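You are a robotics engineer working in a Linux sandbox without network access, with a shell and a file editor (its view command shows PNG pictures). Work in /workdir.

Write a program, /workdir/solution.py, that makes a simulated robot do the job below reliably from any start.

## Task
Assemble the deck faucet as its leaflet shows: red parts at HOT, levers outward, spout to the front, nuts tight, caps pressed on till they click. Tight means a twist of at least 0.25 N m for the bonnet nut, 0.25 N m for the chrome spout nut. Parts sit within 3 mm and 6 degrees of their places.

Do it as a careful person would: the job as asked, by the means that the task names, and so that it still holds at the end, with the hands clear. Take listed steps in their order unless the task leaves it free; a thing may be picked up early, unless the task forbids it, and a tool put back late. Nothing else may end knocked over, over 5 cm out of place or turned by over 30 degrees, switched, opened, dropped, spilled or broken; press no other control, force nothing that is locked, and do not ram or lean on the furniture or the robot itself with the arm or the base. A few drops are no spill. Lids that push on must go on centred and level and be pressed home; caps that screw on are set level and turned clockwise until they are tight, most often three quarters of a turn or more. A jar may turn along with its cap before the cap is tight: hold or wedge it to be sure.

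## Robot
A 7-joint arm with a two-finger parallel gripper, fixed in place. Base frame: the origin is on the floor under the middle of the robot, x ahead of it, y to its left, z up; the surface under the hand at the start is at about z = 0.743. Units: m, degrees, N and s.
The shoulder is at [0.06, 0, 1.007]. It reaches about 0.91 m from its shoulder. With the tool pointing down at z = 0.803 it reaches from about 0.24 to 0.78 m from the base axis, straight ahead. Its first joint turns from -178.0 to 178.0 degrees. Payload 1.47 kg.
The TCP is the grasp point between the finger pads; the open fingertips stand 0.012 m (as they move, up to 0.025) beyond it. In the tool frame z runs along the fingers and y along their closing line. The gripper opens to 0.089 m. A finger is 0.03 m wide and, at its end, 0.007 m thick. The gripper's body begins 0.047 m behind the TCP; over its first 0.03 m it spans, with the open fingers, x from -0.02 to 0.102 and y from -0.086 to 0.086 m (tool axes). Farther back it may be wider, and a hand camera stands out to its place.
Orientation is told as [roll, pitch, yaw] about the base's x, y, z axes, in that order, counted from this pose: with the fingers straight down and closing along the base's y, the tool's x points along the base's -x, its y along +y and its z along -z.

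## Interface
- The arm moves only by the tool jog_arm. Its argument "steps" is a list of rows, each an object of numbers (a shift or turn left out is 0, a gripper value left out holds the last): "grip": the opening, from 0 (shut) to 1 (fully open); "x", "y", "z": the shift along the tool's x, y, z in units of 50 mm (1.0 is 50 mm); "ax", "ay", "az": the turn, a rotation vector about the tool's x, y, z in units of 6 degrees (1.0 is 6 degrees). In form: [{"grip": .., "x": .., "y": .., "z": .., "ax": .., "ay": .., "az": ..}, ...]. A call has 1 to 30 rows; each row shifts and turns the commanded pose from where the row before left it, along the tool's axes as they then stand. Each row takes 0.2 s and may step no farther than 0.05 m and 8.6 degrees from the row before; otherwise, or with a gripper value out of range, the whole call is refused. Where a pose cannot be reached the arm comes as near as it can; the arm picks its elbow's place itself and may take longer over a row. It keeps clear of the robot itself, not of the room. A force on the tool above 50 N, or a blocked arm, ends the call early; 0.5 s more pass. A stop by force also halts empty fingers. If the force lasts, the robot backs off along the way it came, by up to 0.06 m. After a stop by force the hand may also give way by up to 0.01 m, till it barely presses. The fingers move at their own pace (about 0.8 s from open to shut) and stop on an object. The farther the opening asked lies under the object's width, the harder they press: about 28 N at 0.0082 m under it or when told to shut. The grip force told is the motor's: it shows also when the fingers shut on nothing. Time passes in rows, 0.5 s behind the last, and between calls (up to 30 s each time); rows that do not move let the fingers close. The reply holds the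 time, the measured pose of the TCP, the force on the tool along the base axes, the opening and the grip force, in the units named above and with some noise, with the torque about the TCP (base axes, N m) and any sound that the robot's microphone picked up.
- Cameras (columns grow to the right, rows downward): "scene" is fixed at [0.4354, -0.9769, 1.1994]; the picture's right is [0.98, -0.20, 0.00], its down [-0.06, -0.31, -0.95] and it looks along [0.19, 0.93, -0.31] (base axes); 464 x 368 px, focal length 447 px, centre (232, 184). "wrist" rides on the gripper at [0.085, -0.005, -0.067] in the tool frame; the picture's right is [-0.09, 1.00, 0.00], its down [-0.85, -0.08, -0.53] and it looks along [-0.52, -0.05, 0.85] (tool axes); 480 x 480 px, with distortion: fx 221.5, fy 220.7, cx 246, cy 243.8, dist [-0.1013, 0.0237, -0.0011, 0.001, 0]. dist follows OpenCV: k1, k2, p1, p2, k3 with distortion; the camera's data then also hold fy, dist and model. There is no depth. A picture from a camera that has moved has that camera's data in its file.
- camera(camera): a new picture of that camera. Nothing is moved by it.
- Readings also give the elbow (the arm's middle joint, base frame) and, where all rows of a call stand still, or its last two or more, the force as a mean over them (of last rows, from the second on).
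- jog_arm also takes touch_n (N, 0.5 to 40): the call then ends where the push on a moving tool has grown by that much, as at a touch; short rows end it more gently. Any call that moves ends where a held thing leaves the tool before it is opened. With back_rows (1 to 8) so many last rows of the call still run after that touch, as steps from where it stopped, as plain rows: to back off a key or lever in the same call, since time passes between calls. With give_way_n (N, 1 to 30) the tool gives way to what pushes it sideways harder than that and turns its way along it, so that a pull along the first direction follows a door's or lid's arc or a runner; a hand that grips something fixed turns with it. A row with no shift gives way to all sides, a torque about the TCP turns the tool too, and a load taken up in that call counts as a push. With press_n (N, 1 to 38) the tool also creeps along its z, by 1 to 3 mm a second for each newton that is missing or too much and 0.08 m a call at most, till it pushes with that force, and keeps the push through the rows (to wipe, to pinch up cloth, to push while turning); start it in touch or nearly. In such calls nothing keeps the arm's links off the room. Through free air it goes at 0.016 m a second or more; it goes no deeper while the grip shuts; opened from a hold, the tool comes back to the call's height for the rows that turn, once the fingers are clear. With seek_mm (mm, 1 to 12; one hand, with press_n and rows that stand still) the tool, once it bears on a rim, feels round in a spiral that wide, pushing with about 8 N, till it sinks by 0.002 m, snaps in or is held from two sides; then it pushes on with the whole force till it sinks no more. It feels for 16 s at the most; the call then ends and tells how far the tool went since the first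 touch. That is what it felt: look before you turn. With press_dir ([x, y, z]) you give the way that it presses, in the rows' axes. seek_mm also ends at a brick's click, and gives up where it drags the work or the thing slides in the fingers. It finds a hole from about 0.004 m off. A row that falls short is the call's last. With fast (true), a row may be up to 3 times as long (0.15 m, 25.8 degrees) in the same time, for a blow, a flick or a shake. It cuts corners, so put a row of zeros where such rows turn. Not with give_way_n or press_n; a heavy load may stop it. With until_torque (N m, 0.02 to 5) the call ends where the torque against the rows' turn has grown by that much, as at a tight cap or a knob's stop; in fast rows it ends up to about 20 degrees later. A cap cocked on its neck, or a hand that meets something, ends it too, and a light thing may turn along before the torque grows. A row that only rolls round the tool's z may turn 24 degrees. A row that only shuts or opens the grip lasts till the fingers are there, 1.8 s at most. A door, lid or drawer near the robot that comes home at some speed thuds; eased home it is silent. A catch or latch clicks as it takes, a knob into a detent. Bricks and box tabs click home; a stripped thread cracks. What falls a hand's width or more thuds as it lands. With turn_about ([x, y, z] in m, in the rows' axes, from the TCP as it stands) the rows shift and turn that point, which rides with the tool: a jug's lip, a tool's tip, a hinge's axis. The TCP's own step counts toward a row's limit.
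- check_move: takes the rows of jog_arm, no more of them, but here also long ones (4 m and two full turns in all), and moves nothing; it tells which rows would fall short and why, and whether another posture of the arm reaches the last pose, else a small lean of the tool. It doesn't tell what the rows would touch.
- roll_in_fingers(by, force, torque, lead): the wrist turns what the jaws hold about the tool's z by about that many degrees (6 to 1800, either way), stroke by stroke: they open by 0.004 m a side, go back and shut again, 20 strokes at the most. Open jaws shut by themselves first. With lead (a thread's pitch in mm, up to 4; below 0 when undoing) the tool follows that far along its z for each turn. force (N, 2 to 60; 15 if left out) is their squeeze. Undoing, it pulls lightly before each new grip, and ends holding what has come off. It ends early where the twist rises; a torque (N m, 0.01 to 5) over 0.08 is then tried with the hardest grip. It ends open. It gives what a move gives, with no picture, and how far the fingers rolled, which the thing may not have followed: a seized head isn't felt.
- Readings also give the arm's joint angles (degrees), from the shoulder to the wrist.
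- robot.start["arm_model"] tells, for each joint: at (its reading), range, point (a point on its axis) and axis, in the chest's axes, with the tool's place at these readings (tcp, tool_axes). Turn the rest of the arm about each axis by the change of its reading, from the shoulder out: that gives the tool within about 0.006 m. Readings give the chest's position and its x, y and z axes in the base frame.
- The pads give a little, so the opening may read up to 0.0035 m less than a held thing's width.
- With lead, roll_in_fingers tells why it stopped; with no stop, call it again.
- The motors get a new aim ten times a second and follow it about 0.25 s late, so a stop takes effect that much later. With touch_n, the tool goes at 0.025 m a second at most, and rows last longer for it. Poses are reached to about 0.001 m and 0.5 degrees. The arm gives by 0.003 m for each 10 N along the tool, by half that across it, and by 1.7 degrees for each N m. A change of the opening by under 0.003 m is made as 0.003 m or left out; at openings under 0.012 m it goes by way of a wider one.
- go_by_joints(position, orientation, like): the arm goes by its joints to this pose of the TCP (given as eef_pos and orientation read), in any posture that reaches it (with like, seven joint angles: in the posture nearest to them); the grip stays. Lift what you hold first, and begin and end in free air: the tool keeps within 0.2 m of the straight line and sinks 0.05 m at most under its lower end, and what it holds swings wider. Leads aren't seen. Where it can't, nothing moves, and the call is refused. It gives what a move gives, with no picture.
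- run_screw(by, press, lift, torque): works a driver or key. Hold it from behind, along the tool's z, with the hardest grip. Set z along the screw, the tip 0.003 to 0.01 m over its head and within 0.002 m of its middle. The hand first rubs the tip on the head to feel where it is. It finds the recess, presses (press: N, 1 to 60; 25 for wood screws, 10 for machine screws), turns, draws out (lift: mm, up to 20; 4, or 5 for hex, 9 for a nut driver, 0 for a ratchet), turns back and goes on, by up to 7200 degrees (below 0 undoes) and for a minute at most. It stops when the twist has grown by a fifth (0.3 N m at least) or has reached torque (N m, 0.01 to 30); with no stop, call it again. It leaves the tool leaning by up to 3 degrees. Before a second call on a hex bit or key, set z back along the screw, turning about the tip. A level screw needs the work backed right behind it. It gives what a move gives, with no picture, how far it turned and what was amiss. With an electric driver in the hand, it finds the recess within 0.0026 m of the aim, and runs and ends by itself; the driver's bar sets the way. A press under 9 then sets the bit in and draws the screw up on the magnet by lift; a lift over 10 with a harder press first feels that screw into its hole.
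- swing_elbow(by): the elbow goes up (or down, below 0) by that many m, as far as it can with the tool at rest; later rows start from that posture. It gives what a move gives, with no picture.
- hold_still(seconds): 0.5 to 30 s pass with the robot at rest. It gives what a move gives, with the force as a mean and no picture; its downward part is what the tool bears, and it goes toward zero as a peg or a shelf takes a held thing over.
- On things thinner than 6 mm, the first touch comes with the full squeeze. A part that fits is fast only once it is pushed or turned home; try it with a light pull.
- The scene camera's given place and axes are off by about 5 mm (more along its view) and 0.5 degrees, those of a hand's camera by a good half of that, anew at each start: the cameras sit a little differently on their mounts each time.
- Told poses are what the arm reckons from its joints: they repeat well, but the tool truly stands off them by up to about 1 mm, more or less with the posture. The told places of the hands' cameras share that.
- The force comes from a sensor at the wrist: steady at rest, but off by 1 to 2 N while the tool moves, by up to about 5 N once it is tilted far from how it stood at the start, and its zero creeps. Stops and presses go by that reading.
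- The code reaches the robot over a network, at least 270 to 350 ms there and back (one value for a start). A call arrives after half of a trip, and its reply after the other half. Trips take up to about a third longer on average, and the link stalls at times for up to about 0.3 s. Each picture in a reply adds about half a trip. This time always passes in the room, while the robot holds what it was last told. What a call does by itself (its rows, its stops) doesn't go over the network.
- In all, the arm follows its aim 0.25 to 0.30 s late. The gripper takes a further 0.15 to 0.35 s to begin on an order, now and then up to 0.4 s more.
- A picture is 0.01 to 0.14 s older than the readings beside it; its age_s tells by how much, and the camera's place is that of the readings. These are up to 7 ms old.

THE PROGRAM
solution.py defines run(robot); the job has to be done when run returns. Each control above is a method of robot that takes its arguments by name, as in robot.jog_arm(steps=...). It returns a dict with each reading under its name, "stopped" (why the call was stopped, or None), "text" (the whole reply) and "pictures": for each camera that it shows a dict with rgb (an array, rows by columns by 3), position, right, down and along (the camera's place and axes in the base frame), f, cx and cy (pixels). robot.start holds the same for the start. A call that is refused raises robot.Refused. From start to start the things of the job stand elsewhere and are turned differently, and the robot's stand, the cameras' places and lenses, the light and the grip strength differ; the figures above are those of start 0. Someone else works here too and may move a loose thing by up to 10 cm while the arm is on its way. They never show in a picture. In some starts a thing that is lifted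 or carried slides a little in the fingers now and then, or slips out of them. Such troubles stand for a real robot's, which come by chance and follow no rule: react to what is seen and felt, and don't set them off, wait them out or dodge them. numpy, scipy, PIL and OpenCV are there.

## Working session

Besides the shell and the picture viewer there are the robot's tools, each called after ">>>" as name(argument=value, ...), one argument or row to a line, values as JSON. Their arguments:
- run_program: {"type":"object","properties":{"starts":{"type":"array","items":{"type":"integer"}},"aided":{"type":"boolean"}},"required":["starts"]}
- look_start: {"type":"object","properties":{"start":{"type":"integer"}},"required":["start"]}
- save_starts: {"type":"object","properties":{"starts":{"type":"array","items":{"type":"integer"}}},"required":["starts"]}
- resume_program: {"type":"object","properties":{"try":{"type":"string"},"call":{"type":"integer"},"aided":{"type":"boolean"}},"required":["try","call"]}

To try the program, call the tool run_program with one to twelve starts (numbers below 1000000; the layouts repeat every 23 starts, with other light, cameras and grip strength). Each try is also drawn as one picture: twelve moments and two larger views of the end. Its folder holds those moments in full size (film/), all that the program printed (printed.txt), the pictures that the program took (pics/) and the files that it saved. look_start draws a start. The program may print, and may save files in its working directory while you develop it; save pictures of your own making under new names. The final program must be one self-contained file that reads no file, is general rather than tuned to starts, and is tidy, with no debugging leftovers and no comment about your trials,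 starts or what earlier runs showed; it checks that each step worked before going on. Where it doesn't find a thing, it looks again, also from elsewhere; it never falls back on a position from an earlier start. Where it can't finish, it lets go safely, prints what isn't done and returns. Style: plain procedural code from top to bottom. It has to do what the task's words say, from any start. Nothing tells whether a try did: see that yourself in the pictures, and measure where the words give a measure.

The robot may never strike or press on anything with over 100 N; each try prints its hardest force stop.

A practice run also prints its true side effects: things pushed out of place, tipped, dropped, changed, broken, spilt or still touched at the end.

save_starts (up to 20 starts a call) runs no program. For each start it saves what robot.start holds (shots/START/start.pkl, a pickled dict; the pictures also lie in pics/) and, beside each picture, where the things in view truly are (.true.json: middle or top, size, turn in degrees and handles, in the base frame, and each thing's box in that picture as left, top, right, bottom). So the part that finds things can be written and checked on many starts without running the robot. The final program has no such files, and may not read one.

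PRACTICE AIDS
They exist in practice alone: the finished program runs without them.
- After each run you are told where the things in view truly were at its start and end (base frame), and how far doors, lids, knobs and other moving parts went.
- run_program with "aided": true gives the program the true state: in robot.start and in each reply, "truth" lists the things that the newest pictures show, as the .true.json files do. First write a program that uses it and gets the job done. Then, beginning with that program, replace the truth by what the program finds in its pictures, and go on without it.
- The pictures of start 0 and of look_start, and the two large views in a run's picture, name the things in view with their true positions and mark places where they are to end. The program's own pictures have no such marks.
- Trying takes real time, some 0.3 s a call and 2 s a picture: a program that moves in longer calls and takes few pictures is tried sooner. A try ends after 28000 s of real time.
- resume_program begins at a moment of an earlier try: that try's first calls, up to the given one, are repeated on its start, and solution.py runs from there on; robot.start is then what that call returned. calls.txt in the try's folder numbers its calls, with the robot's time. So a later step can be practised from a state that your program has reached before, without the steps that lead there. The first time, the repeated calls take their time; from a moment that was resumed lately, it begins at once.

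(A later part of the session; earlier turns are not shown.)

```bash
cd /workdir && ls && wc -l src/* && cat dev/build.sh && cat src/a_head.py src/b_move.py
```

```text
dev
pics
runs
shots
solution.py
src
start0
tmp
  166 src/a_head.py
  239 src/b_move.py
  120 src/c_cam.py
   64 src/d_edge.py
  121 src/e_scene.py
   34 src/f_aided.py
  303 src/f_parts.py
  505 src/g_work.py
   56 src/z_dev.py
   15 src/z_flip.py
   28 src/z_stress.py
   22 src/z_topple.py
 1673 total
#!/bin/bash
# usage: build.sh aided|dev|final
cd /workdir/src
case $1 in
aided) cat a_head.py b_move.py c_cam.py d_edge.py e_scene.py f_aided.py g_work.py z_dev.py > ../solution.py;;
dev) cat a_head.py b_move.py c_cam.py d_edge.py e_scene.py f_parts.py g_work.py z_dev.py > ../solution.py;;
topple) cat a_head.py b_move.py c_cam.py d_edge.py e_scene.py f_parts.py g_work.py z_dev.py z_topple.py > ../solution.py;;
stress) cat a_head.py b_move.py c_cam.py d_edge.py e_scene.py f_parts.py g_work.py z_dev.py z_stress.py > ../solution.py;;
final) cat a_head.py b_move.py c_cam.py d_edge.py e_scene.py f_parts.py g_work.py > ../solution.py;;
esac
"""Assemble the deck faucet with the hand camera and the sense of touch.

Places are in m and angles in degrees. The shapes of things are in mm at size 1;
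the size of the set is measured on the faucet.
"""
from types import SimpleNamespace

import cv2
import numpy as np
from scipy.spatial.transform import Rotation

MM = 0.001
UP = np.array([0.0, 0.0, 1.0])
FULL_OPENING = 0.0887
STILL = {"x": 0.0}
READING_ZERO = np.diag([-1.0, 1.0, -1.0])
TABLE_ROUGHLY = 0.743

# The faucet's frame: x to its back, y to HOT, z up from the deck that it is mounted on.
DECK_HEIGHT = 0.06
DECK = (-45, 45, -150, 150, 0, -16, 0)
PLATE = (0, 0, -101, 101, 28, 0, 17)
DECK_FEET = [(-42, 42, y - 22, y + 22, 0, -60, -16) for y in (-127, 0, 127)]
CRADLE_PLACE, CRADLE_HEIGHT = (-0.12, 0.0, -DECK_HEIGHT), 12.0   # the spout waits on a cradle
CRADLE = [(-21, 21, -90, 93, 0, 0, 14), (0, 0, 70, 70, 10, 0, 37), (-16, 16, -86, -54, 0, 0, 17)]   # board, peg, rest
CRADLED_HUB = (0, 57, CRADLE_HEIGHT)
SITES = {"HOT": 101.0, "COLD": -101.0, "the post": 0.0}
LABEL_TOP, SOCKET_TOP, STEM_TOP, POST_TOP = 14.3, 32.4, 73.6, 96.0

# Each kind of part: material, the width that is gripped, the fingertips' height over its foot,
# and the corners of its section as radius and height.
SHAPES = {
    "seat": ("black", 20.0, 8.5, [(4.7, 0), (10, 0), (10, 16), (4.7, 16)]),
    "cartridge": ("brass", 9.0, 33.0, [(0, 0), (10, 0), (10, 15.5), (13, 15.5), (13, 20), (8.7, 20), (8.7, 31),
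                                       (3, 31), (3, 53.4), (0, 53.4)]),
    "bonnet nut": ("brass", 39.7, 3.0, [(15.3, 0), (19.6, 0), (19.6, 14.9), (9.4, 14.9), (9.4, 11.5), (15.3, 11.5)]),
    "cover": ("chrome", 48.6, 10.0, [(20.8, 0), (24.7, 0), (22.9, 29.8), (9.7, 31.6), (9.7, 28.5), (20, 27)]),
    "lever": ("chrome", 26.6, 3.0, [(0, 0), (13.3, 0), (13.3, 16), (0, 16)]),
    "button": (None, 21.9, 2.5, [(3.6, 0), (11, 0), (10.7, 11), (0, 12.6), (0, 8), (3.6, 8)]),
    "ring": ("white", 35.8, 1.8, [(11, 0), (17.9, 0), (17.9, 7.9), (11, 7.9)]),
    "spout": ("chrome", 16.0, 10.0, [(11.2, 0), (17.9, 0), (17.9, 33), (11.2, 33)]),
    "spout nut": ("chrome", 35.8, 2.5, [(9.1, 0), (17.2, 0), (17.2, 12), (9.1, 12)]),
    "cap": ("black", 26.7, 2.0, [(10, 0), (13.4, 0), (13.2, 11.5), (0, 15.9), (0, 11), (10, 10)]),
}
# What is not round: x from and to, half width at these, z from and to, rise along x, and whether it is solid.
BARS = {
    "cartridge": [(-4.5, 4.5, 4.5, 4.5, 31, 46.8, 0, True)],
    "lever": [(12, 65, 5, 7, 0, 10, 0, True), (-4.8, 4.8, 4.8, 4.8, 0, 16, 0, False)],
    "spout": [(16, 145, 7.5, 7.5, 15, 23, 19, True)],
}
COLLAR = (20, 31)   # the coloured stretch of a cartridge
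LUGS = 6.0   # how far a cartridge stays out while its lugs miss their slots
# How a part can lie when it has toppled: tilt and roll.
TOPPLED = {"seat": [(0, 90)], "cartridge": [(0, 106)], "lever": [(-6, 90), (-6, -90), (-5, 180)], "spout": [(-2, 0)]}
TOPPLED.update({kind: [(0, 90), (0, 180)] for kind in ("bonnet nut", "cover", "button", "cap")})
# A toppled part is gripped along its x, at its middle unless told here: the point and the width.
TOPPLED_GRIPS = {"cartridge": ((0, 0, 16), 26.0), "lever": ((26, 0, 6), 78.9)}
# Logarithms of brightness, redness and yellowness, against the leaflet's paper.
TONES = {"black": (-0.85, -0.03, -0.08), "brass": (-0.38, 0.13, 0.53), "chrome": (-0.33, -0.02, -0.04),
         "white": (0.19, -0.02, -0.02), "red button": (-0.64, 0.79, 0.44), "blue button": (-0.47, -0.4, -0.67),
         "red cartridge": (-0.72, 0.7, 0.42), "blue cartridge": (-0.68, -0.38, -0.7)}
TONE_WEIGHTS = (0.4, 1.2, 1.0)
SPOUT_GRIP = 40.0   # from the hub along the tube, near the centre of mass
# How far the hand leans and stands aside. A part that needs an odd grasp is first moved to a better place.
PLAIN_GRASP = [(0, 0)]
ODD_GRASPS = [(lean, aside * MM) for lean in (0, 5) for aside in (-4, 4, -8, 8, -11, 11)]
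ODD_GRASPS += [(lean, 0) for lean in (*range(10, 66, 5), -10, -20)]
SWING = (64, -37)   # the leans between which the hand can swing close over the table

# The leaflet's steps: part, site, and the height of the part's foot when it has been set on.
STEPS = [
    ("seat", "HOT", 4.0), ("seat", "COLD", 4.0),
    ("red cartridge", "HOT", 19.5), ("blue cartridge", "COLD", 19.5),
    ("bonnet nut", "HOT", 32.7), ("bonnet nut", "COLD", 32.7),
    ("cover", "HOT", 16.0), ("cover", "COLD", 16.0),
    ("lever", "HOT", 49.3), ("lever", "COLD", 49.3),
    ("red button", "HOT", 66.8), ("blue button", "COLD", 66.8),
    ("ring", "the post", 24.0), ("spout", "the post", 32.0), ("ring", "the post", 65.3),
    ("spout nut", "the post", 84.0), ("cap", "the post", 87.0),
]
THREADS = {"bonnet nut": (1.4, 5.0), "spout nut": (1.55, 11.0)}   # pitch and travel
TIGHT = 0.38   # N m
HOME = 4.2 * MM   # a part that catches on its way stays more than this too high

arm = SimpleNamespace()     # the robot, its last reply, its poses and what it holds
world = SimpleNamespace()   # what has been found out about the camera, the table and the things


class Failed(Exception):
    """Something did not work, and may be tried again."""


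class Stuck(Exception):
    """The job cannot be finished."""


# ---------------------------------------------------------------- geometry
# A pose of the tool is x, y, z, yaw and lean. A placing of a thing is x, y, z, yaw, tilt, roll and size.

def heading(angle):
    angle = np.radians(angle)
    return np.stack([np.cos(angle), np.sin(angle), 0 * angle], -1)


def bearing(vector):
    return np.degrees(np.arctan2(vector[1], vector[0]))


def wrap(angle, period=360):
    return (angle + period / 2) % period - period / 2


def apart(one, other):
    return np.linalg.norm(one[..., :2] - other[..., :2], axis=-1)


def azimuth(point):
    return bearing(point[:2] - arm.shoulder[:2])


def polar(angle, distance, z):
    return np.r_[(arm.shoulder + distance * heading(angle))[:2], z]


def frame(yaw, tilt=0.0, roll=0.0):
    """Rows: the axes of a thing whose x points to yaw and rises by tilt, and that is rolled about it."""
    (c, s, _), (cr, sr, _) = heading(tilt), heading(roll)
    side, top = heading(yaw + 90), c * UP - s * heading(yaw)
    return np.array([c * heading(yaw) + s * UP, cr * side + sr * top, cr * top - sr * side])


def tool_axes(pose):
    """Columns: the tool's axes. The camera is on the side of yaw, and the fingers lean out to that side."""
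    return frame(pose[3], pose[4]).T * [1, -1, -1]


def make_pose(place, yaw, lean=0.0):
    """Yaw is counted from straight outward, the middle of the last joint's range."""
    return np.r_[place[:3], azimuth(place) + wrap(yaw - azimuth(place)), lean]


def raised(pose, height):
    return np.r_[pose[:2], pose[2] + height, pose[3:]]


def placed(points, placing):
    return placing[:3] + np.asarray(points) @ frame(*placing[3:6]) * placing[6] * MM


def unplaced(points, placing):
    return (points - placing[:3]) @ frame(*placing[3:6]).T / (placing[6] * MM)


def sized(millimetres):
    return millimetres * MM * world.faucet[6]


def fingertip(opening):
    """How far the fingertips stand beyond the TCP."""
    return np.sqrt(0.055 ** 2 - (opening / 2 - 0.009) ** 2) - 0.0299


def grid(centre, half, step):
    """A level square of points; its rows run along x."""
    ticks = np.arange(-round(half / step), round(half / step) + 1) * step
    return centre[:3] + np.stack(np.meshgrid(ticks, ticks, [0.0], indexing="ij"), -1)[:, :, 0]


# ---------------------------------------------------------------- reach and clearance
# A solid is a placing and a block: x from, x to, y from, y to, rounding around that, z from, z to.

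def new_part(name, placing=None):
    kind = name.removeprefix("red ").removeprefix("blue ")
    material, width, grip_height, section = SHAPES[kind]
    radius, height = np.max(section, axis=0)
    grip = SPOUT_GRIP * (kind == "spout"), 0, grip_height
    toppled = placing is not None and placing[5] != 0
    if toppled:
        grip, width = TOPPLED_GRIPS.get(kind, ((0, 0, height / 2), width))
    return SimpleNamespace(name=name, kind=kind, material=material, section=section, bars=BARS.get(kind, []),
                           radius=radius, height=height, grip=grip, width=width, toppled=toppled,
                           placing=placing, origin=placing)


def blocks_of(part):
    discs = [(0, 0, 0, 0, radius, 0, z) for radius, z in part.section
             if sum(other[0] >= radius and other[1] >= z for other in part.section) == 1]
    more = {"cartridge": [(0, 0, 0, 0, 6, 0, 47)], "lever": [(0, 59, 0, 0, 7, 0, 10)],
            "spout": [(0, 45, 0, 0, 8, 12, 34), (60, 140, 0, 0, 8, 4, 47), (137, 137, 0, 0, 12, 4, 22)]}
    return discs + more.get(part.kind, [])


def solids_of(parts):
    return [(part.placing, block) for part in parts for block in blocks_of(part)]


def solids_but(part=None):
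    return world.fixed + world.cradle + solids_of(other for other in world.loose if other is not part)


def distances(points, solids):
    """From each point to the nearest of the solids."""
    least = np.full(points.shape[:-1], np.inf)
    for placing, (x0, x1, y0, y1, rounding, z0, z1) in solids:
        x, y, z = np.moveaxis(unplaced(points, placing), -1, 0)
        beside = np.hypot(x - x.clip(x0, x1), y - y.clip(y0, y1)) - rounding
        least = np.minimum(least, np.hypot(beside.clip(0), z - z.clip(z0, z1)) * placing[6] * MM)
    return least


def room_over(points, solids):
    """From the upright through each point of the table to the nearest of the solids."""
    heights = world.table + np.array([5, 25, 60, 100, 140]) * MM
    return distances(points[..., None, :3] * [1, 1, 0] + heights[:, None] * UP, solids).min(-1)


def wrist_of(pose):
    along = tool_axes(pose)[:, 2]
    behind = pose[:3] - 0.247 * along
    across = behind - arm.shoulder - (behind - arm.shoulder) @ along * along
    return behind - 0.076 * across / np.linalg.norm(across)


def spare_reach(pose):
    return 0.6488 - np.linalg.norm(wrist_of(pose) - arm.shoulder)


def hand_balls(opening):
    """Balls that fill the hand: x, y, z in the tool's axes, and radius."""
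    finger = [(x, 3.5, z, 4) for x in (-11.5, -4, 4, 11.5) for z in (-3.5, -14, -26)]
    finger += [(0, 7, -16, 8), (0, 7, -27, 8), (-7, 10, -40, 8), (7, 10, -40, 8)]
    finger += [(0, 7, -52, 15), (0, 21, -52, 10), (0, 31, -61, 10), (0, 40, -70, 10)]
    body = [(0, y, -66, 23) for y in (-31, -10, 10, 31)] + [(0, y, -95, 30) for y in (-24, 0, 24)]
    body += [(0, y, z, 38) for y in (-16, 16) for z in (-128, -160)] + [(0, 0, z, 46) for z in (-200, -235, -270)]
    body += [(-44, -7, -95, 18), (-44, 7, -95, 18), (92, -5, -78, 21), (70, -5, -95, 9), (52, -5, -108, 9)]
    finger = np.array(finger) * MM + [0, opening / 2, fingertip(opening), 0]
    return np.concatenate([finger, finger * [1, -1, 1, 1], np.array(body) * MM])


def link_balls(pose):
    """Balls that fill the cranked forearm, with the elbow up."""
    wrist = wrist_of(pose)
    length = np.linalg.norm(wrist - arm.shoulder)
    ahead = (wrist - arm.shoulder) / length
    side = heading(azimuth(wrist) + 90)
    along = min((length ** 2 + 0.2977 ** 2 - 0.3512 ** 2) / (2 * length), 0.2977)
    elbow = arm.shoulder + along * ahead + np.sqrt(0.2977 ** 2 - along ** 2) * np.cross(ahead, side)
    crank = (elbow + wrist) / 2 + 0.1 * np.cross(wrist - elbow, side)
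    centres = np.vstack([np.linspace(elbow, crank, 5), np.linspace(crank, wrist, 5),
                         wrist + 0.045 * side, wrist - 0.045 * side])
    return np.c_[centres, np.full(len(centres), 0.049)]


def load_balls(pose):
    points = [(x, 0, z0 + rounding / 2, sized(rounding)) for x0, x1, _, _, rounding, z0, _ in blocks_of(arm.held)
              for x in range(x0, x1 + 1, 20)]
    return np.c_[placed(np.array(points)[:, :3], held_placing(pose)), np.array(points)[:, 3]]


def clearances(poses, opening, solids, loaded=False):
    hand, balls = hand_balls(opening), []
    for pose in poses:
        groups = [np.c_[pose[:3] + hand[:, :3] @ tool_axes(pose).T, hand[:, 3]], link_balls(pose)]
        balls.append(np.vstack(groups + ([load_balls(pose)] if loaded else [])))
    balls = np.array(balls)
    return (distances(balls[..., :3], solids) - balls[..., 3]).min(1)


def held_placing(pose):
    return np.r_[pose[:3] + arm.hold[:3] @ frame(pose[3]), pose[3] + arm.hold[3], arm.hold[4:]]


def holding_pose(foot, yaw, lean=0.0):
    """The pose with this yaw that brings the held part's foot to a place."""
    return make_pose(foot[:3] - arm.hold[:3] @ frame(yaw), yaw, lean)


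def within_reach(pose, spare=0.012):
    while spare_reach(pose) < spare and apart(pose, arm.shoulder) > 0.3:
        pose = np.r_[pose[:3] - 0.003 * heading(azimuth(pose)), pose[3:]]
    return pose


def leg(start, end):
    """Poses one row apart on a way that swings round the robot."""
    first, last = (np.r_[azimuth(pose), apart(pose, arm.shoulder), pose[2:]] for pose in (start, end))
    stride = 0.025 if arm.held else 0.042
    count = int(max(np.linalg.norm(end[:3] - start[:3]) / stride, np.linalg.norm(end[3:] - start[3:]) / 8)) + 1
    return [within_reach(np.r_[polar(*row[:3]), row[3:]], 0.004) for row in np.linspace(first, last, count + 1)[1:]]


# ---------------------------------------------------------------- moving

def note(reply):
    arm.reply = reply
    arm.at = np.array(reply["eef_pos"])
    arm.axes = Rotation.from_euler("xyz", reply["orientation"], degrees=True).as_matrix() @ READING_ZERO
    arm.opening = reply["opening"]
    arm.clicked |= "snap" in reply["text"]
    return reply


def trust_reading(share=1.0):
    """Rows count from the commanded pose, which is not told: draw its estimate to the measured one."""
    arm.aim = arm.aim + share * (arm.at - arm.aim)
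    turn = Rotation.from_matrix(arm.aim_axes.T @ arm.axes).as_rotvec()
    arm.aim_axes = arm.aim_axes @ Rotation.from_rotvec(share * turn).as_matrix()


def rows_to(pose, step=0.048, turn_step=8.4):
    shift = pose[:3] - arm.aim
    turn = Rotation.from_matrix(arm.aim_axes.T @ tool_axes(pose)).as_rotvec()
    count = int(max(np.linalg.norm(shift) / step, np.degrees(np.linalg.norm(turn)) / turn_step)) + 1
    rows = []
    for _ in range(count):
        values = np.r_[shift @ arm.aim_axes / 0.05, np.degrees(turn) / 6] / count
        rows.append(dict(zip(("x", "y", "z", "ax", "ay", "az"), values.tolist())))
        arm.aim_axes = arm.aim_axes @ Rotation.from_rotvec(turn / count).as_matrix()
    arm.aim, arm.pose = pose[:3].copy(), pose.copy()
    return rows


def grip_row(opening):
    return {"grip": float(np.clip(opening / FULL_OPENING, 0, 1))}


def jog(rows, **options):
    """Run the rows and tell why they were stopped, if they were."""
    for first in range(0, len(rows), 30):
        stopped = note(arm.robot.jog_arm(steps=rows[first:first + 30], **options))["stopped"]
        if stopped:
            break
    if stopped or np.linalg.norm(arm.at - arm.aim) > 1.5 * MM:
        trust_reading()
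        yaw = bearing(arm.axes[:, 1]) + 90
        arm.pose = make_pose(arm.at, yaw, np.degrees(np.arctan2(arm.axes[2, 0], -arm.axes[2, 2])))
    else:
        trust_reading(0.25)
    if arm.held and ("left the tool" in str(stopped) or arm.opening < 0.5 * sized(arm.held.width)):
        part, arm.held = arm.held, None
        part.placing = held_placing(arm.pose)
        world.upset.add(part.name)
        raise Failed(f"the {part.name} slipped out of the fingers")
    return stopped


def move(pose):
    """A short straight move through free air."""
    if jog(rows_to(pose) + [STILL]):
        raise Failed(f"a move was stopped: {arm.reply['stopped']}")


def feel_towards(pose, step=2 * MM):
    return jog(rows_to(pose, step) + [STILL], touch_n=3.5)


def set_grip(opening):
    jog([grip_row(opening), STILL])


def travel(goal, opening=None, slack=0.02):
    """Up, across and down. What is held is carried no higher than it has to be."""
    level = max((min if arm.held else max)(arm.pose[2], goal[2]), world.table + 0.1 * (not arm.held))
    if arm.held:
        level = max(level, world.table + 0.02 + arm.pose[2] - extremes(arm.held, held_placing(arm.pose))[:, 2].min())
    start, end = (raised(pose, level - pose[2]) for pose in (arm.pose, goal))
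    across = [start] + leg(start, end)
    lifts = np.zeros(len(across))
    for _ in range(25):
        poses = [within_reach(raised(pose, lift), 0.004) for pose, lift in zip(across, lifts)]
        blocked = clearances(poses, max(arm.opening, opening or 0), solids_but(), arm.held) < 0.018
        if not blocked.any():
            break
        lifts += 0.012 * blocked
        lifts = np.minimum(np.maximum.accumulate(lifts), np.maximum.accumulate(lifts[::-1])[::-1])
    poses = [within_reach(raised(pose, lifts[max(k - 1, 0):k + 2].max()), 0.004) for k, pose in enumerate(across)]
    up, across, down = ([row for pose in stretch for row in rows_to(pose)] + [STILL]
                        for stretch in (leg(arm.pose, poses[0]), poses[1:], leg(poses[-1], goal)))
    if opening is not None:
        across[0].update(grip_row(opening))
    if jog(up + across + down):
        raise Failed(f"a move was stopped: {arm.reply['stopped']}")
    if np.linalg.norm(arm.at - goal[:3]) > slack:
        raise Failed("the arm did not get where it was sent")


def straighten(pose):
    """Go to a pose by the joints, ending with the elbow up and the wrist untwisted."""
    angles = Rotation.from_matrix(tool_axes(pose) @ READING_ZERO).as_euler("xyz", degrees=True)
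    posture = [float(azimuth(pose)), -10, 0, 90, 0, 80, 0]
    note(arm.robot.go_by_joints(position=pose[:3].tolist(), orientation=angles.tolist(), like=posture))
    trust_reading()
    move(pose)


def lookout(angle, distance=0.58, lean=12, turn=0):
    return make_pose(polar(angle, distance, world.table + 0.36), angle + turn, lean)


def untwist(limit):
    """The elbow and the wrist wander in the course of many moves: bring them back, high over the table."""
    joints = arm.reply["joint angles"]
    if max(abs(joints[2]), abs(joints[4])) > limit or joints[5] < 0:
        travel(lookout(azimuth(arm.pose), 0.5, arm.pose[4]), slack=0.1)
        straighten(lookout(azimuth(arm.pose), 0.5, 0))
```

```bash
cd /workdir && cat src/c_cam.py src/d_edge.py src/e_scene.py
```

```text
# ---------------------------------------------------------------- the hand camera

def blur(image, sigma):
    return cv2.GaussianBlur(np.float32(image), (0, 0), sigma)


def sample(image, pixels):
    flat = pixels.reshape(-1, pixels.shape[-2], 2).astype(np.float32)
    return cv2.remap(image, flat, None, cv2.INTER_LINEAR).reshape(pixels.shape[:-1] + image.shape[2:])


def peaks(score, least, gap):
    found = np.argwhere((score > least) & (score >= cv2.dilate(score, np.ones((gap, gap)))))
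    return sorted(map(tuple, found), key=lambda cell: -score[cell])


def eye(view):
    return view.place + view.axes @ world.mount[:3]


def project(view, points):
    axes = view.axes @ cv2.Rodrigues(world.mount[3:])[0]
    x, y, z = np.moveaxis((points - eye(view)) @ axes, -1, 0)
    z = np.maximum(z, 0.3 * np.hypot(x, y) + 1e-6)
    x, y = x / z, y / z
    k1, k2, p1, p2, k3 = view.lens
    r2 = np.minimum(x * x + y * y, 1.7 * np.sum((view.centre / view.focal) ** 2))   # the model holds in the picture
    gain = 1 + r2 * (k1 + r2 * (k2 + r2 * k3)) + 2 * p1 * y + 2 * p2 * x
    return np.stack([x * gain + p2 * r2, y * gain + p1 * r2], -1) * view.focal + view.centre


def mask_out(view, mask, corners):
    cv2.fillConvexPoly(mask, cv2.convexHull(project(view, corners).astype(np.int32)), 0)


def look():
    """A view: brightness, redness and yellowness, plain (colours) and as logarithms (tones)."""
    picture = arm.robot.camera(camera="wrist")["pictures"]["wrist"]
    rgb = blur(picture["rgb"], 0.7)
    mix = np.float32([[1 / 3, 1 / 3, 1 / 3], [1, -1, 0], [0.5, 0.5, -1]]).T
    view = SimpleNamespace(
        tones=np.log(rgb + 12) @ mix, colours=rgb @ mix / np.median(rgb[:len(rgb) // 2]),
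        place=np.array(picture["position"]),
        axes=Rotation.from_matrix(np.c_[picture["right"], picture["down"], picture["along"]]).as_matrix(),
        focal=np.array([picture["f"], picture.get("fy", picture["f"])]),
        centre=np.array([picture["cx"], picture["cy"]]), lens=picture.get("dist", np.zeros(5)),
        free=np.zeros(rgb.shape[:2], np.float32))
    view.free[5:int(project(view, arm.at - 0.015 * arm.axes[:, 2])[1]), 5:-5] = 1
    finger = np.array([(x, y, z) for x in (-16, 16) for y, z in ((-1, 1), (9, 1), (-1, -60), (35, -60))]) * MM
    finger += [0, arm.opening / 2, fingertip(arm.opening)]
    for side in (-1, 1):
        mask_out(view, view.free, arm.at + finger * [1, side, 1] @ arm.axes.T)
    return view


def look_from(pose, opening=None):
    untwist(70)
    travel(within_reach(pose, 0.008), opening)
    return look()


def without(view, solids):
    """The view without what the solids hide."""
    free = view.free.copy()
    for placing, (x0, x1, y0, y1, rounding, z0, z1) in solids:
        spans = np.linspace((x0, y0, z0), (x1, y1, z1), 3 if rounding else 12)
        corners = np.stack(np.meshgrid(*spans.T), -1).reshape(-1, 1, 3) + rounding * heading(np.arange(0, 360, 30.0))
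        corners = placed(corners.reshape(-1, 3), placing)
        corners = corners[(corners - view.place) @ view.axes[:, 2] > 0.01]
        if len(corners):
            mask_out(view, free, corners)
    return SimpleNamespace(**{**vars(view), "free": free})


def median_tones(views, points):
    return np.median(np.concatenate([
        sample(view.tones, project(view, points))[sample(view.free, project(view, points)) > 0.9]
        for view in views]), axis=0)


def wood_mask(view):
    tones = blur(view.tones, 1.5)
    level = cv2.medianBlur(np.uint8(tones[..., 0] * 40), 41) / 40
    wood = (np.linalg.norm(tones[..., 1:] - world.wood[1:], axis=-1) < 0.14) & (np.abs(tones[..., 0] - level) < 0.2)
    return np.float32(cv2.erode(np.uint8(wood * view.free), np.ones((9, 9))))


def grain_mismatch(numbers, views, grains, points, seen):
    world.mount, world.table = numbers[:6], numbers[6]
    values = np.array([sample(grain, project(view, points + world.table * UP)) for view, grain in zip(views, grains)])
    return (values - (values * seen).sum(0) / seen.sum(0))[seen]


def calibrate(views, centre):
    """Find how the camera sits and how high the table is: then its grain is the same in all views."""
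    world.wood = median_tones(views, grid(np.r_[centre[:2], world.table], 0.3, 0.01))
    masks = [wood_mask(view) for view in views]
    numbers = np.r_[world.mount, world.table]
    for sigma, step in ((4, 0.012), (2, 0.008), (1, 0.0056)):
        grains, seen = [], []
        points = grid(np.r_[centre[:2], world.table], 0.5, step)
        for view, mask in zip(views, masks):
            shade = (view.tones[..., 0] - 0.7 * view.tones[..., 2]) * mask
            fine, coarse = (blur(shade, width) / (blur(mask, width) + 1e-6) for width in (sigma, 3 * sigma))
            grains.append(fine - coarse)
            near = np.linalg.norm(points - view.place, axis=-1) < 0.65
            seen.append(near & (sample(blur(mask, sigma), project(view, points)) > 0.9))
        shared = np.sum(seen, axis=0) > 2
        if shared.sum() < 300:
            raise Failed("too little of the table is in view")
        data = views, grains, points[shared] * [1, 1, 0], np.array(seen)[:, shared]
        nudges = 0.7 * MM * sigma * np.array([1, 1, 1, 2, 2, 2, 1])
        for _ in range(7):
            slopes = np.array([grain_mismatch(numbers + nudge, *data) - grain_mismatch(numbers - nudge, *data)
                               for nudge in np.diag(nudges)]) / 2
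            misses = grain_mismatch(numbers, *data)
            heft = slopes / (1 + (misses / (3 * np.median(np.abs(misses)))) ** 2)
            numbers = numbers - 1.5 * nudges * np.linalg.solve(heft @ slopes.T, heft @ misses)


# ---------------------------------------------------------------- fitting outlines to pictures
# An outline is an array of edge points, each with its place and its direction.

def circle(radius, z, y=0.0):
    angles = np.arange(0, 360, 5.0 if radius > 9 else 10.0)
    return np.stack([radius * heading(angles) + [0, y, z], heading(angles + 90)], 1)


def line(start, end):
    span = np.subtract(end, start)
    length = np.linalg.norm(span)
    return np.array([[start + span * t, span / length] for t in np.linspace(0.15, 0.85, 6 + int(length / 4))])


def polygon(corners):
    return np.concatenate([line(corners[k - 1], corners[k]) for k in range(len(corners))])


def rectangle(half_x, half_y, z, y=0.0):
    return polygon([(half_x * i, y + half_y * j, z) for i, j in ((1, 1), (-1, 1), (-1, -1), (1, -1))])


def nearest_edges(view, outline, placing, window):
    """For each point: its pixel, its normal, the way to the best edge near by and that edge's weight."""
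    pixels = project(view, placed(outline[:, 0], placing))
    along = project(view, placed(outline[:, 0] + 0.1 * outline[:, 1], placing)) - pixels
    normals = along[:, ::-1] * [1, -1] / (np.linalg.norm(along, axis=1, keepdims=True) + 1e-12)
    ways = np.arange(-12, 12.1, 0.5)
    profile = sample(view.colours, pixels[:, None] + ways[:, None] * normals[:, None])
    slope = np.linalg.norm(profile[:, 4:] - profile[:, :-4], axis=-1)
    left, mid, right, ways = slope[:, :-2], slope[:, 1:-1], slope[:, 2:], ways[3:-3]
    merit = np.sqrt(mid) * (mid >= left) * (mid > right) * np.exp(-0.5 * (ways / window) ** 2)
    best = np.arange(len(pixels)), merit.argmax(1)
    bend = np.maximum(2 * mid - left - right, 1e-6)
    way = ways[best[1]] + np.clip(0.25 * (right - left) / bend, -0.25, 0.25)[best]
    return pixels, normals, way, np.tanh(mid[best] / 0.1) ** 2


def fit_outline(views, outlines, placing, freedoms, windows=(3, 2, 1.5, 1, 1)):
    """Move the placing along its freedoms till the outlines, one for each view, lie on edges.

    Gives the placing and the share of the points that then lie on an edge.
    """
    change = np.zeros(len(freedoms))
    for window in windows:
        now = placing + change @ freedoms
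        slopes, ways, weights = [], [], []
        for view, outline in zip(views, outlines):
            pixels, normals, way, weight = nearest_edges(view, outline, now, window)
            free = sample(view.free, pixels) > 0.99
            moved = [project(view, placed(outline[:, 0], now + 0.01 * freedom)) for freedom in freedoms]
            slopes.append(100 * ((moved - pixels) * normals).sum(-1).T[free])
            ways.append(way[free])
            weights.append(weight[free])
        slopes, ways, weights = map(np.concatenate, (slopes, ways, weights))
        step = np.zeros(len(freedoms))
        for _ in range(6):
            heft = slopes.T * weights / (1 + ((ways - slopes @ step) / (0.6 * window)) ** 2)
            step = np.linalg.solve(heft @ slopes + np.eye(len(step)), heft @ ways - change)
        change += step
    on_edge = weights * np.exp(-0.5 * ((ways - slopes @ step) / 0.8) ** 2)
    return placing + change @ freedoms, on_edge.sum() / (len(on_edge) + 10)


# ---------------------------------------------------------------- the faucet and the leaflet

def top_view(views, points):
    """The tones at the points, mostly from the views that look straight down on them."""
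    total, weights = 0, 1e-9
    for view in views:
        pixels, ray = project(view, points), view.place - points
        weight = (sample(view.free, pixels) > 0.99) * (ray[..., 2] / np.linalg.norm(ray, axis=-1)) ** 6
        total, weights = total + sample(view.tones, pixels) * weight[..., None], weights + weight[..., None]
    return np.float32(total / weights)


def spot_faucet(views):
    """Look for a red and a blue label on a grey plate between two brass sockets."""
    points = grid(polar(0, 0.25, world.table + DECK_HEIGHT + 0.018), 0.8, 0.003)
    tones = blur(top_view(views, points), 1)
    label = np.array([(x, y, 0) for x in (-7, 0, 7) for y in (41, 47, 57, 63)])
    socket = 11 * heading(np.arange(0, 360, 30.0)) + [0, SITES["HOT"], 0]
    plate = np.array([(x, y, 0) for x in (-19, 19) for y in (25, 40, 55, 70)]
                     + [(x, y, 0) for x in (-6, 6) for y in (27, 77)])
    placings = np.array([(0, 0, 0, yaw, 0, 0, size)
                         for yaw in range(-180, 180, 3) for size in np.arange(0.85, 1.2, 0.05)])
    patterns = np.array([placed([label, -label, socket, -socket, plate, -plate], placing) for placing in placings])
    to_blue = patterns[:, 1].mean(1)
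    best, found = 0.1, None
    for cell in peaks(blur(-tones[..., 2], 2), -0.1, 7)[:300]:
        seen = sample(tones, ((patterns - to_blue[:, None, None])[..., :2] / 0.003 + cell)[..., ::-1])
        seen -= np.median(seen[:, 4:], axis=(1, 2), keepdims=True)
        means = seen.mean(2)
        signs = np.c_[means[:, 0, 1], -means[:, 1, 2], means[:, 2, 2], means[:, 3, 2]]
        scores = (signs.min(1) + signs.mean(1)) / 2 - np.linalg.norm(seen[:, 4:, :, 1:], axis=-1).mean((1, 2))
        k = scores.argmax()
        if scores[k] > best:
            best, found = scores[k], np.r_[(points[cell] - to_blue[k])[:2], world.table + DECK_HEIGHT, placings[k, 3:]]
    return found


def fit_faucet(views, placing):
    freedoms = np.diag([0.005, 0.005, 0.003, 3, 0, 0, 0.05])
    labels = [rectangle(10, 17, LABEL_TOP, y) for y in (-51.7, 51.7)]
    rims = [circle(radius, SOCKET_TOP, SITES[site]) for radius in (10.65, 15) for site in ("HOT", "COLD")]
    placing, _ = fit_outline(views, [np.concatenate(labels)] * len(views), placing, freedoms, (4, 3, 2, 1))
    outline = np.concatenate(labels + rims + [circle(7.6, POST_TOP)])
    return fit_outline(views, [outline] * len(views), placing, freedoms, (1.5, 1, 1))


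def find_leaflet(views):
    """It stands behind the faucet: grey inside its rim, with wood outside."""
    pairs = [((4, y, 7), (-14, y, 0)) for y in np.linspace(-190, 190, 9)]
    pairs += [((0.53 * z, side * 207, z), (0.53 * z, side * 227, z)) for side in (-1, 1) for z in range(10, 160, 20)]
    placings = np.array([np.r_[(world.faucet[:3] + [x, y, 0] @ frame(world.faucet[3]))[:2], world.table,
                               world.faucet[3] + turn, 0, 0, size]
                         for x in np.arange(0.09, 0.22, 0.01) for y in np.arange(-0.3, 0.3, 0.01)
                         for turn in (-5, -2.5, 0, 2.5, 5) for size in (0.9, 0.96, 1.02, 1.08)])
    points = np.array([placed(pairs, placing) for placing in placings]).reshape(len(placings), -1, 3)
    scores = 0
    for view in views:
        pixels = project(view, points)
        woody = np.clip(sample(view.tones, pixels)[..., 2] - world.wood[2], -0.16, -0.04)
        free = sample(view.free, pixels) > 0.99
        scores = scores + ((woody[:, 1::2] - woody[:, ::2]) * (free[:, 1::2] & free[:, ::2])).sum(1)
    rim = polygon([(0, -217, 0), (0, 217, 0), (143, 217, 274), (143, -217, 274)])
    freedoms = np.diag([0.01, 0.01, 0, 3, 0, 0, 0.04])
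    return fit_outline(views, [rim] * len(views), placings[scores.argmax()], freedoms, (5, 4, 3, 2, 1))[0]


def survey():
    """Look over the table from high up till the faucet is found and all round it has been seen."""
    straighten(lookout(45, 0.45, 0))
    views, faucet = {}, None
    for angles in ((45, 22.5, 0, -22.5, -45), (-67.5, -34, -11, 11, 34, 67.5), (90, -90)):
        views.update({angle: look_from(lookout(angle)) for angle in angles})
        faucet = spot_faucet(list(views.values()))
        if faucet is not None:
            break
    else:
        raise Failed("the faucet was not found")
    middle = azimuth(faucet)
    for angle in np.arange(135, -136, -22.5):
        if abs(angle - middle) < 52 and angle not in views:
            views[angle] = look_from(lookout(angle))
    views = list(views.values())
    for aside, turn, lean in ((-15, -90, 25), (-15, -120, 0), (0, 0, -5), (15, 120, 0), (15, 90, 25)):
        views.append(look_from(lookout(middle + aside, 0.48, lean, turn)))
    calibrate(views, polar(middle, 0.55, 0))
    faucet = spot_faucet(views)
    world.faucet, quality = (None, 0) if faucet is None else fit_faucet(views, faucet)
    if quality < 0.3:
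        raise Failed("the faucet was not seen clearly")
    leaflet = find_leaflet(views)
    world.paper = median_tones(views, placed([(0.52 * z, y, z) for z in range(20, 200, 10)
                                              for y in range(-180, 181, 20)], leaflet))
    world.fixed = [(np.r_[world.faucet[:6], 1], DECK),
                   (world.faucet, PLATE), (world.faucet, (0, 0, 0, 0, 11, 0, POST_TOP)),
                   (leaflet + [0, 0, 0, 0, -27.5, 0, 0], (0, 8, -222, 222, 0, 0, 320)),
                   (leaflet, (100, 205, -222, 222, 0, 0, 180))]
    world.fixed += [(world.faucet, (0, 0, y, y, 15, 0, SOCKET_TOP)) for y in (SITES["HOT"], SITES["COLD"])]
    world.fixed += [(np.r_[world.faucet[:6], 1], foot) for foot in DECK_FEET]
    cradle = np.r_[world.faucet[:3] + CRADLE_PLACE @ frame(world.faucet[3]), world.faucet[3:]]
    world.cradle = [(cradle, block) for block in CRADLE]
    return views


def camera_pose_over(point, yaw, lean=0.0):
    """The pose that puts the camera at this point."""
    return make_pose(point - tool_axes([0, 0, 0, yaw, lean]) @ arm.camera, yaw, lean)


def measure_faucet():
    """Look from near with the hand turned both ways: what is left of the camera's error then shows twice over."""
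    middle = azimuth(world.faucet)
    left, right = ([look_from(camera_pose_over(placed((0, y * side, POST_TOP + 130), world.faucet), middle + 90 * side))
                    for y in (SITES["HOT"], 0, SITES["COLD"])] for side in (1, -1))
    for _ in range(2):
        error = (fit_faucet(left, world.faucet)[0] - fit_faucet(right, world.faucet)[0])[:3] * [0.5, 0.5, 0]
        world.mount[:3] -= error @ left[0].axes
        world.faucet, sharpness = fit_faucet(left + right, world.faucet)
    if sharpness < 0.3:
        raise Failed("the faucet was not seen clearly from near")
```

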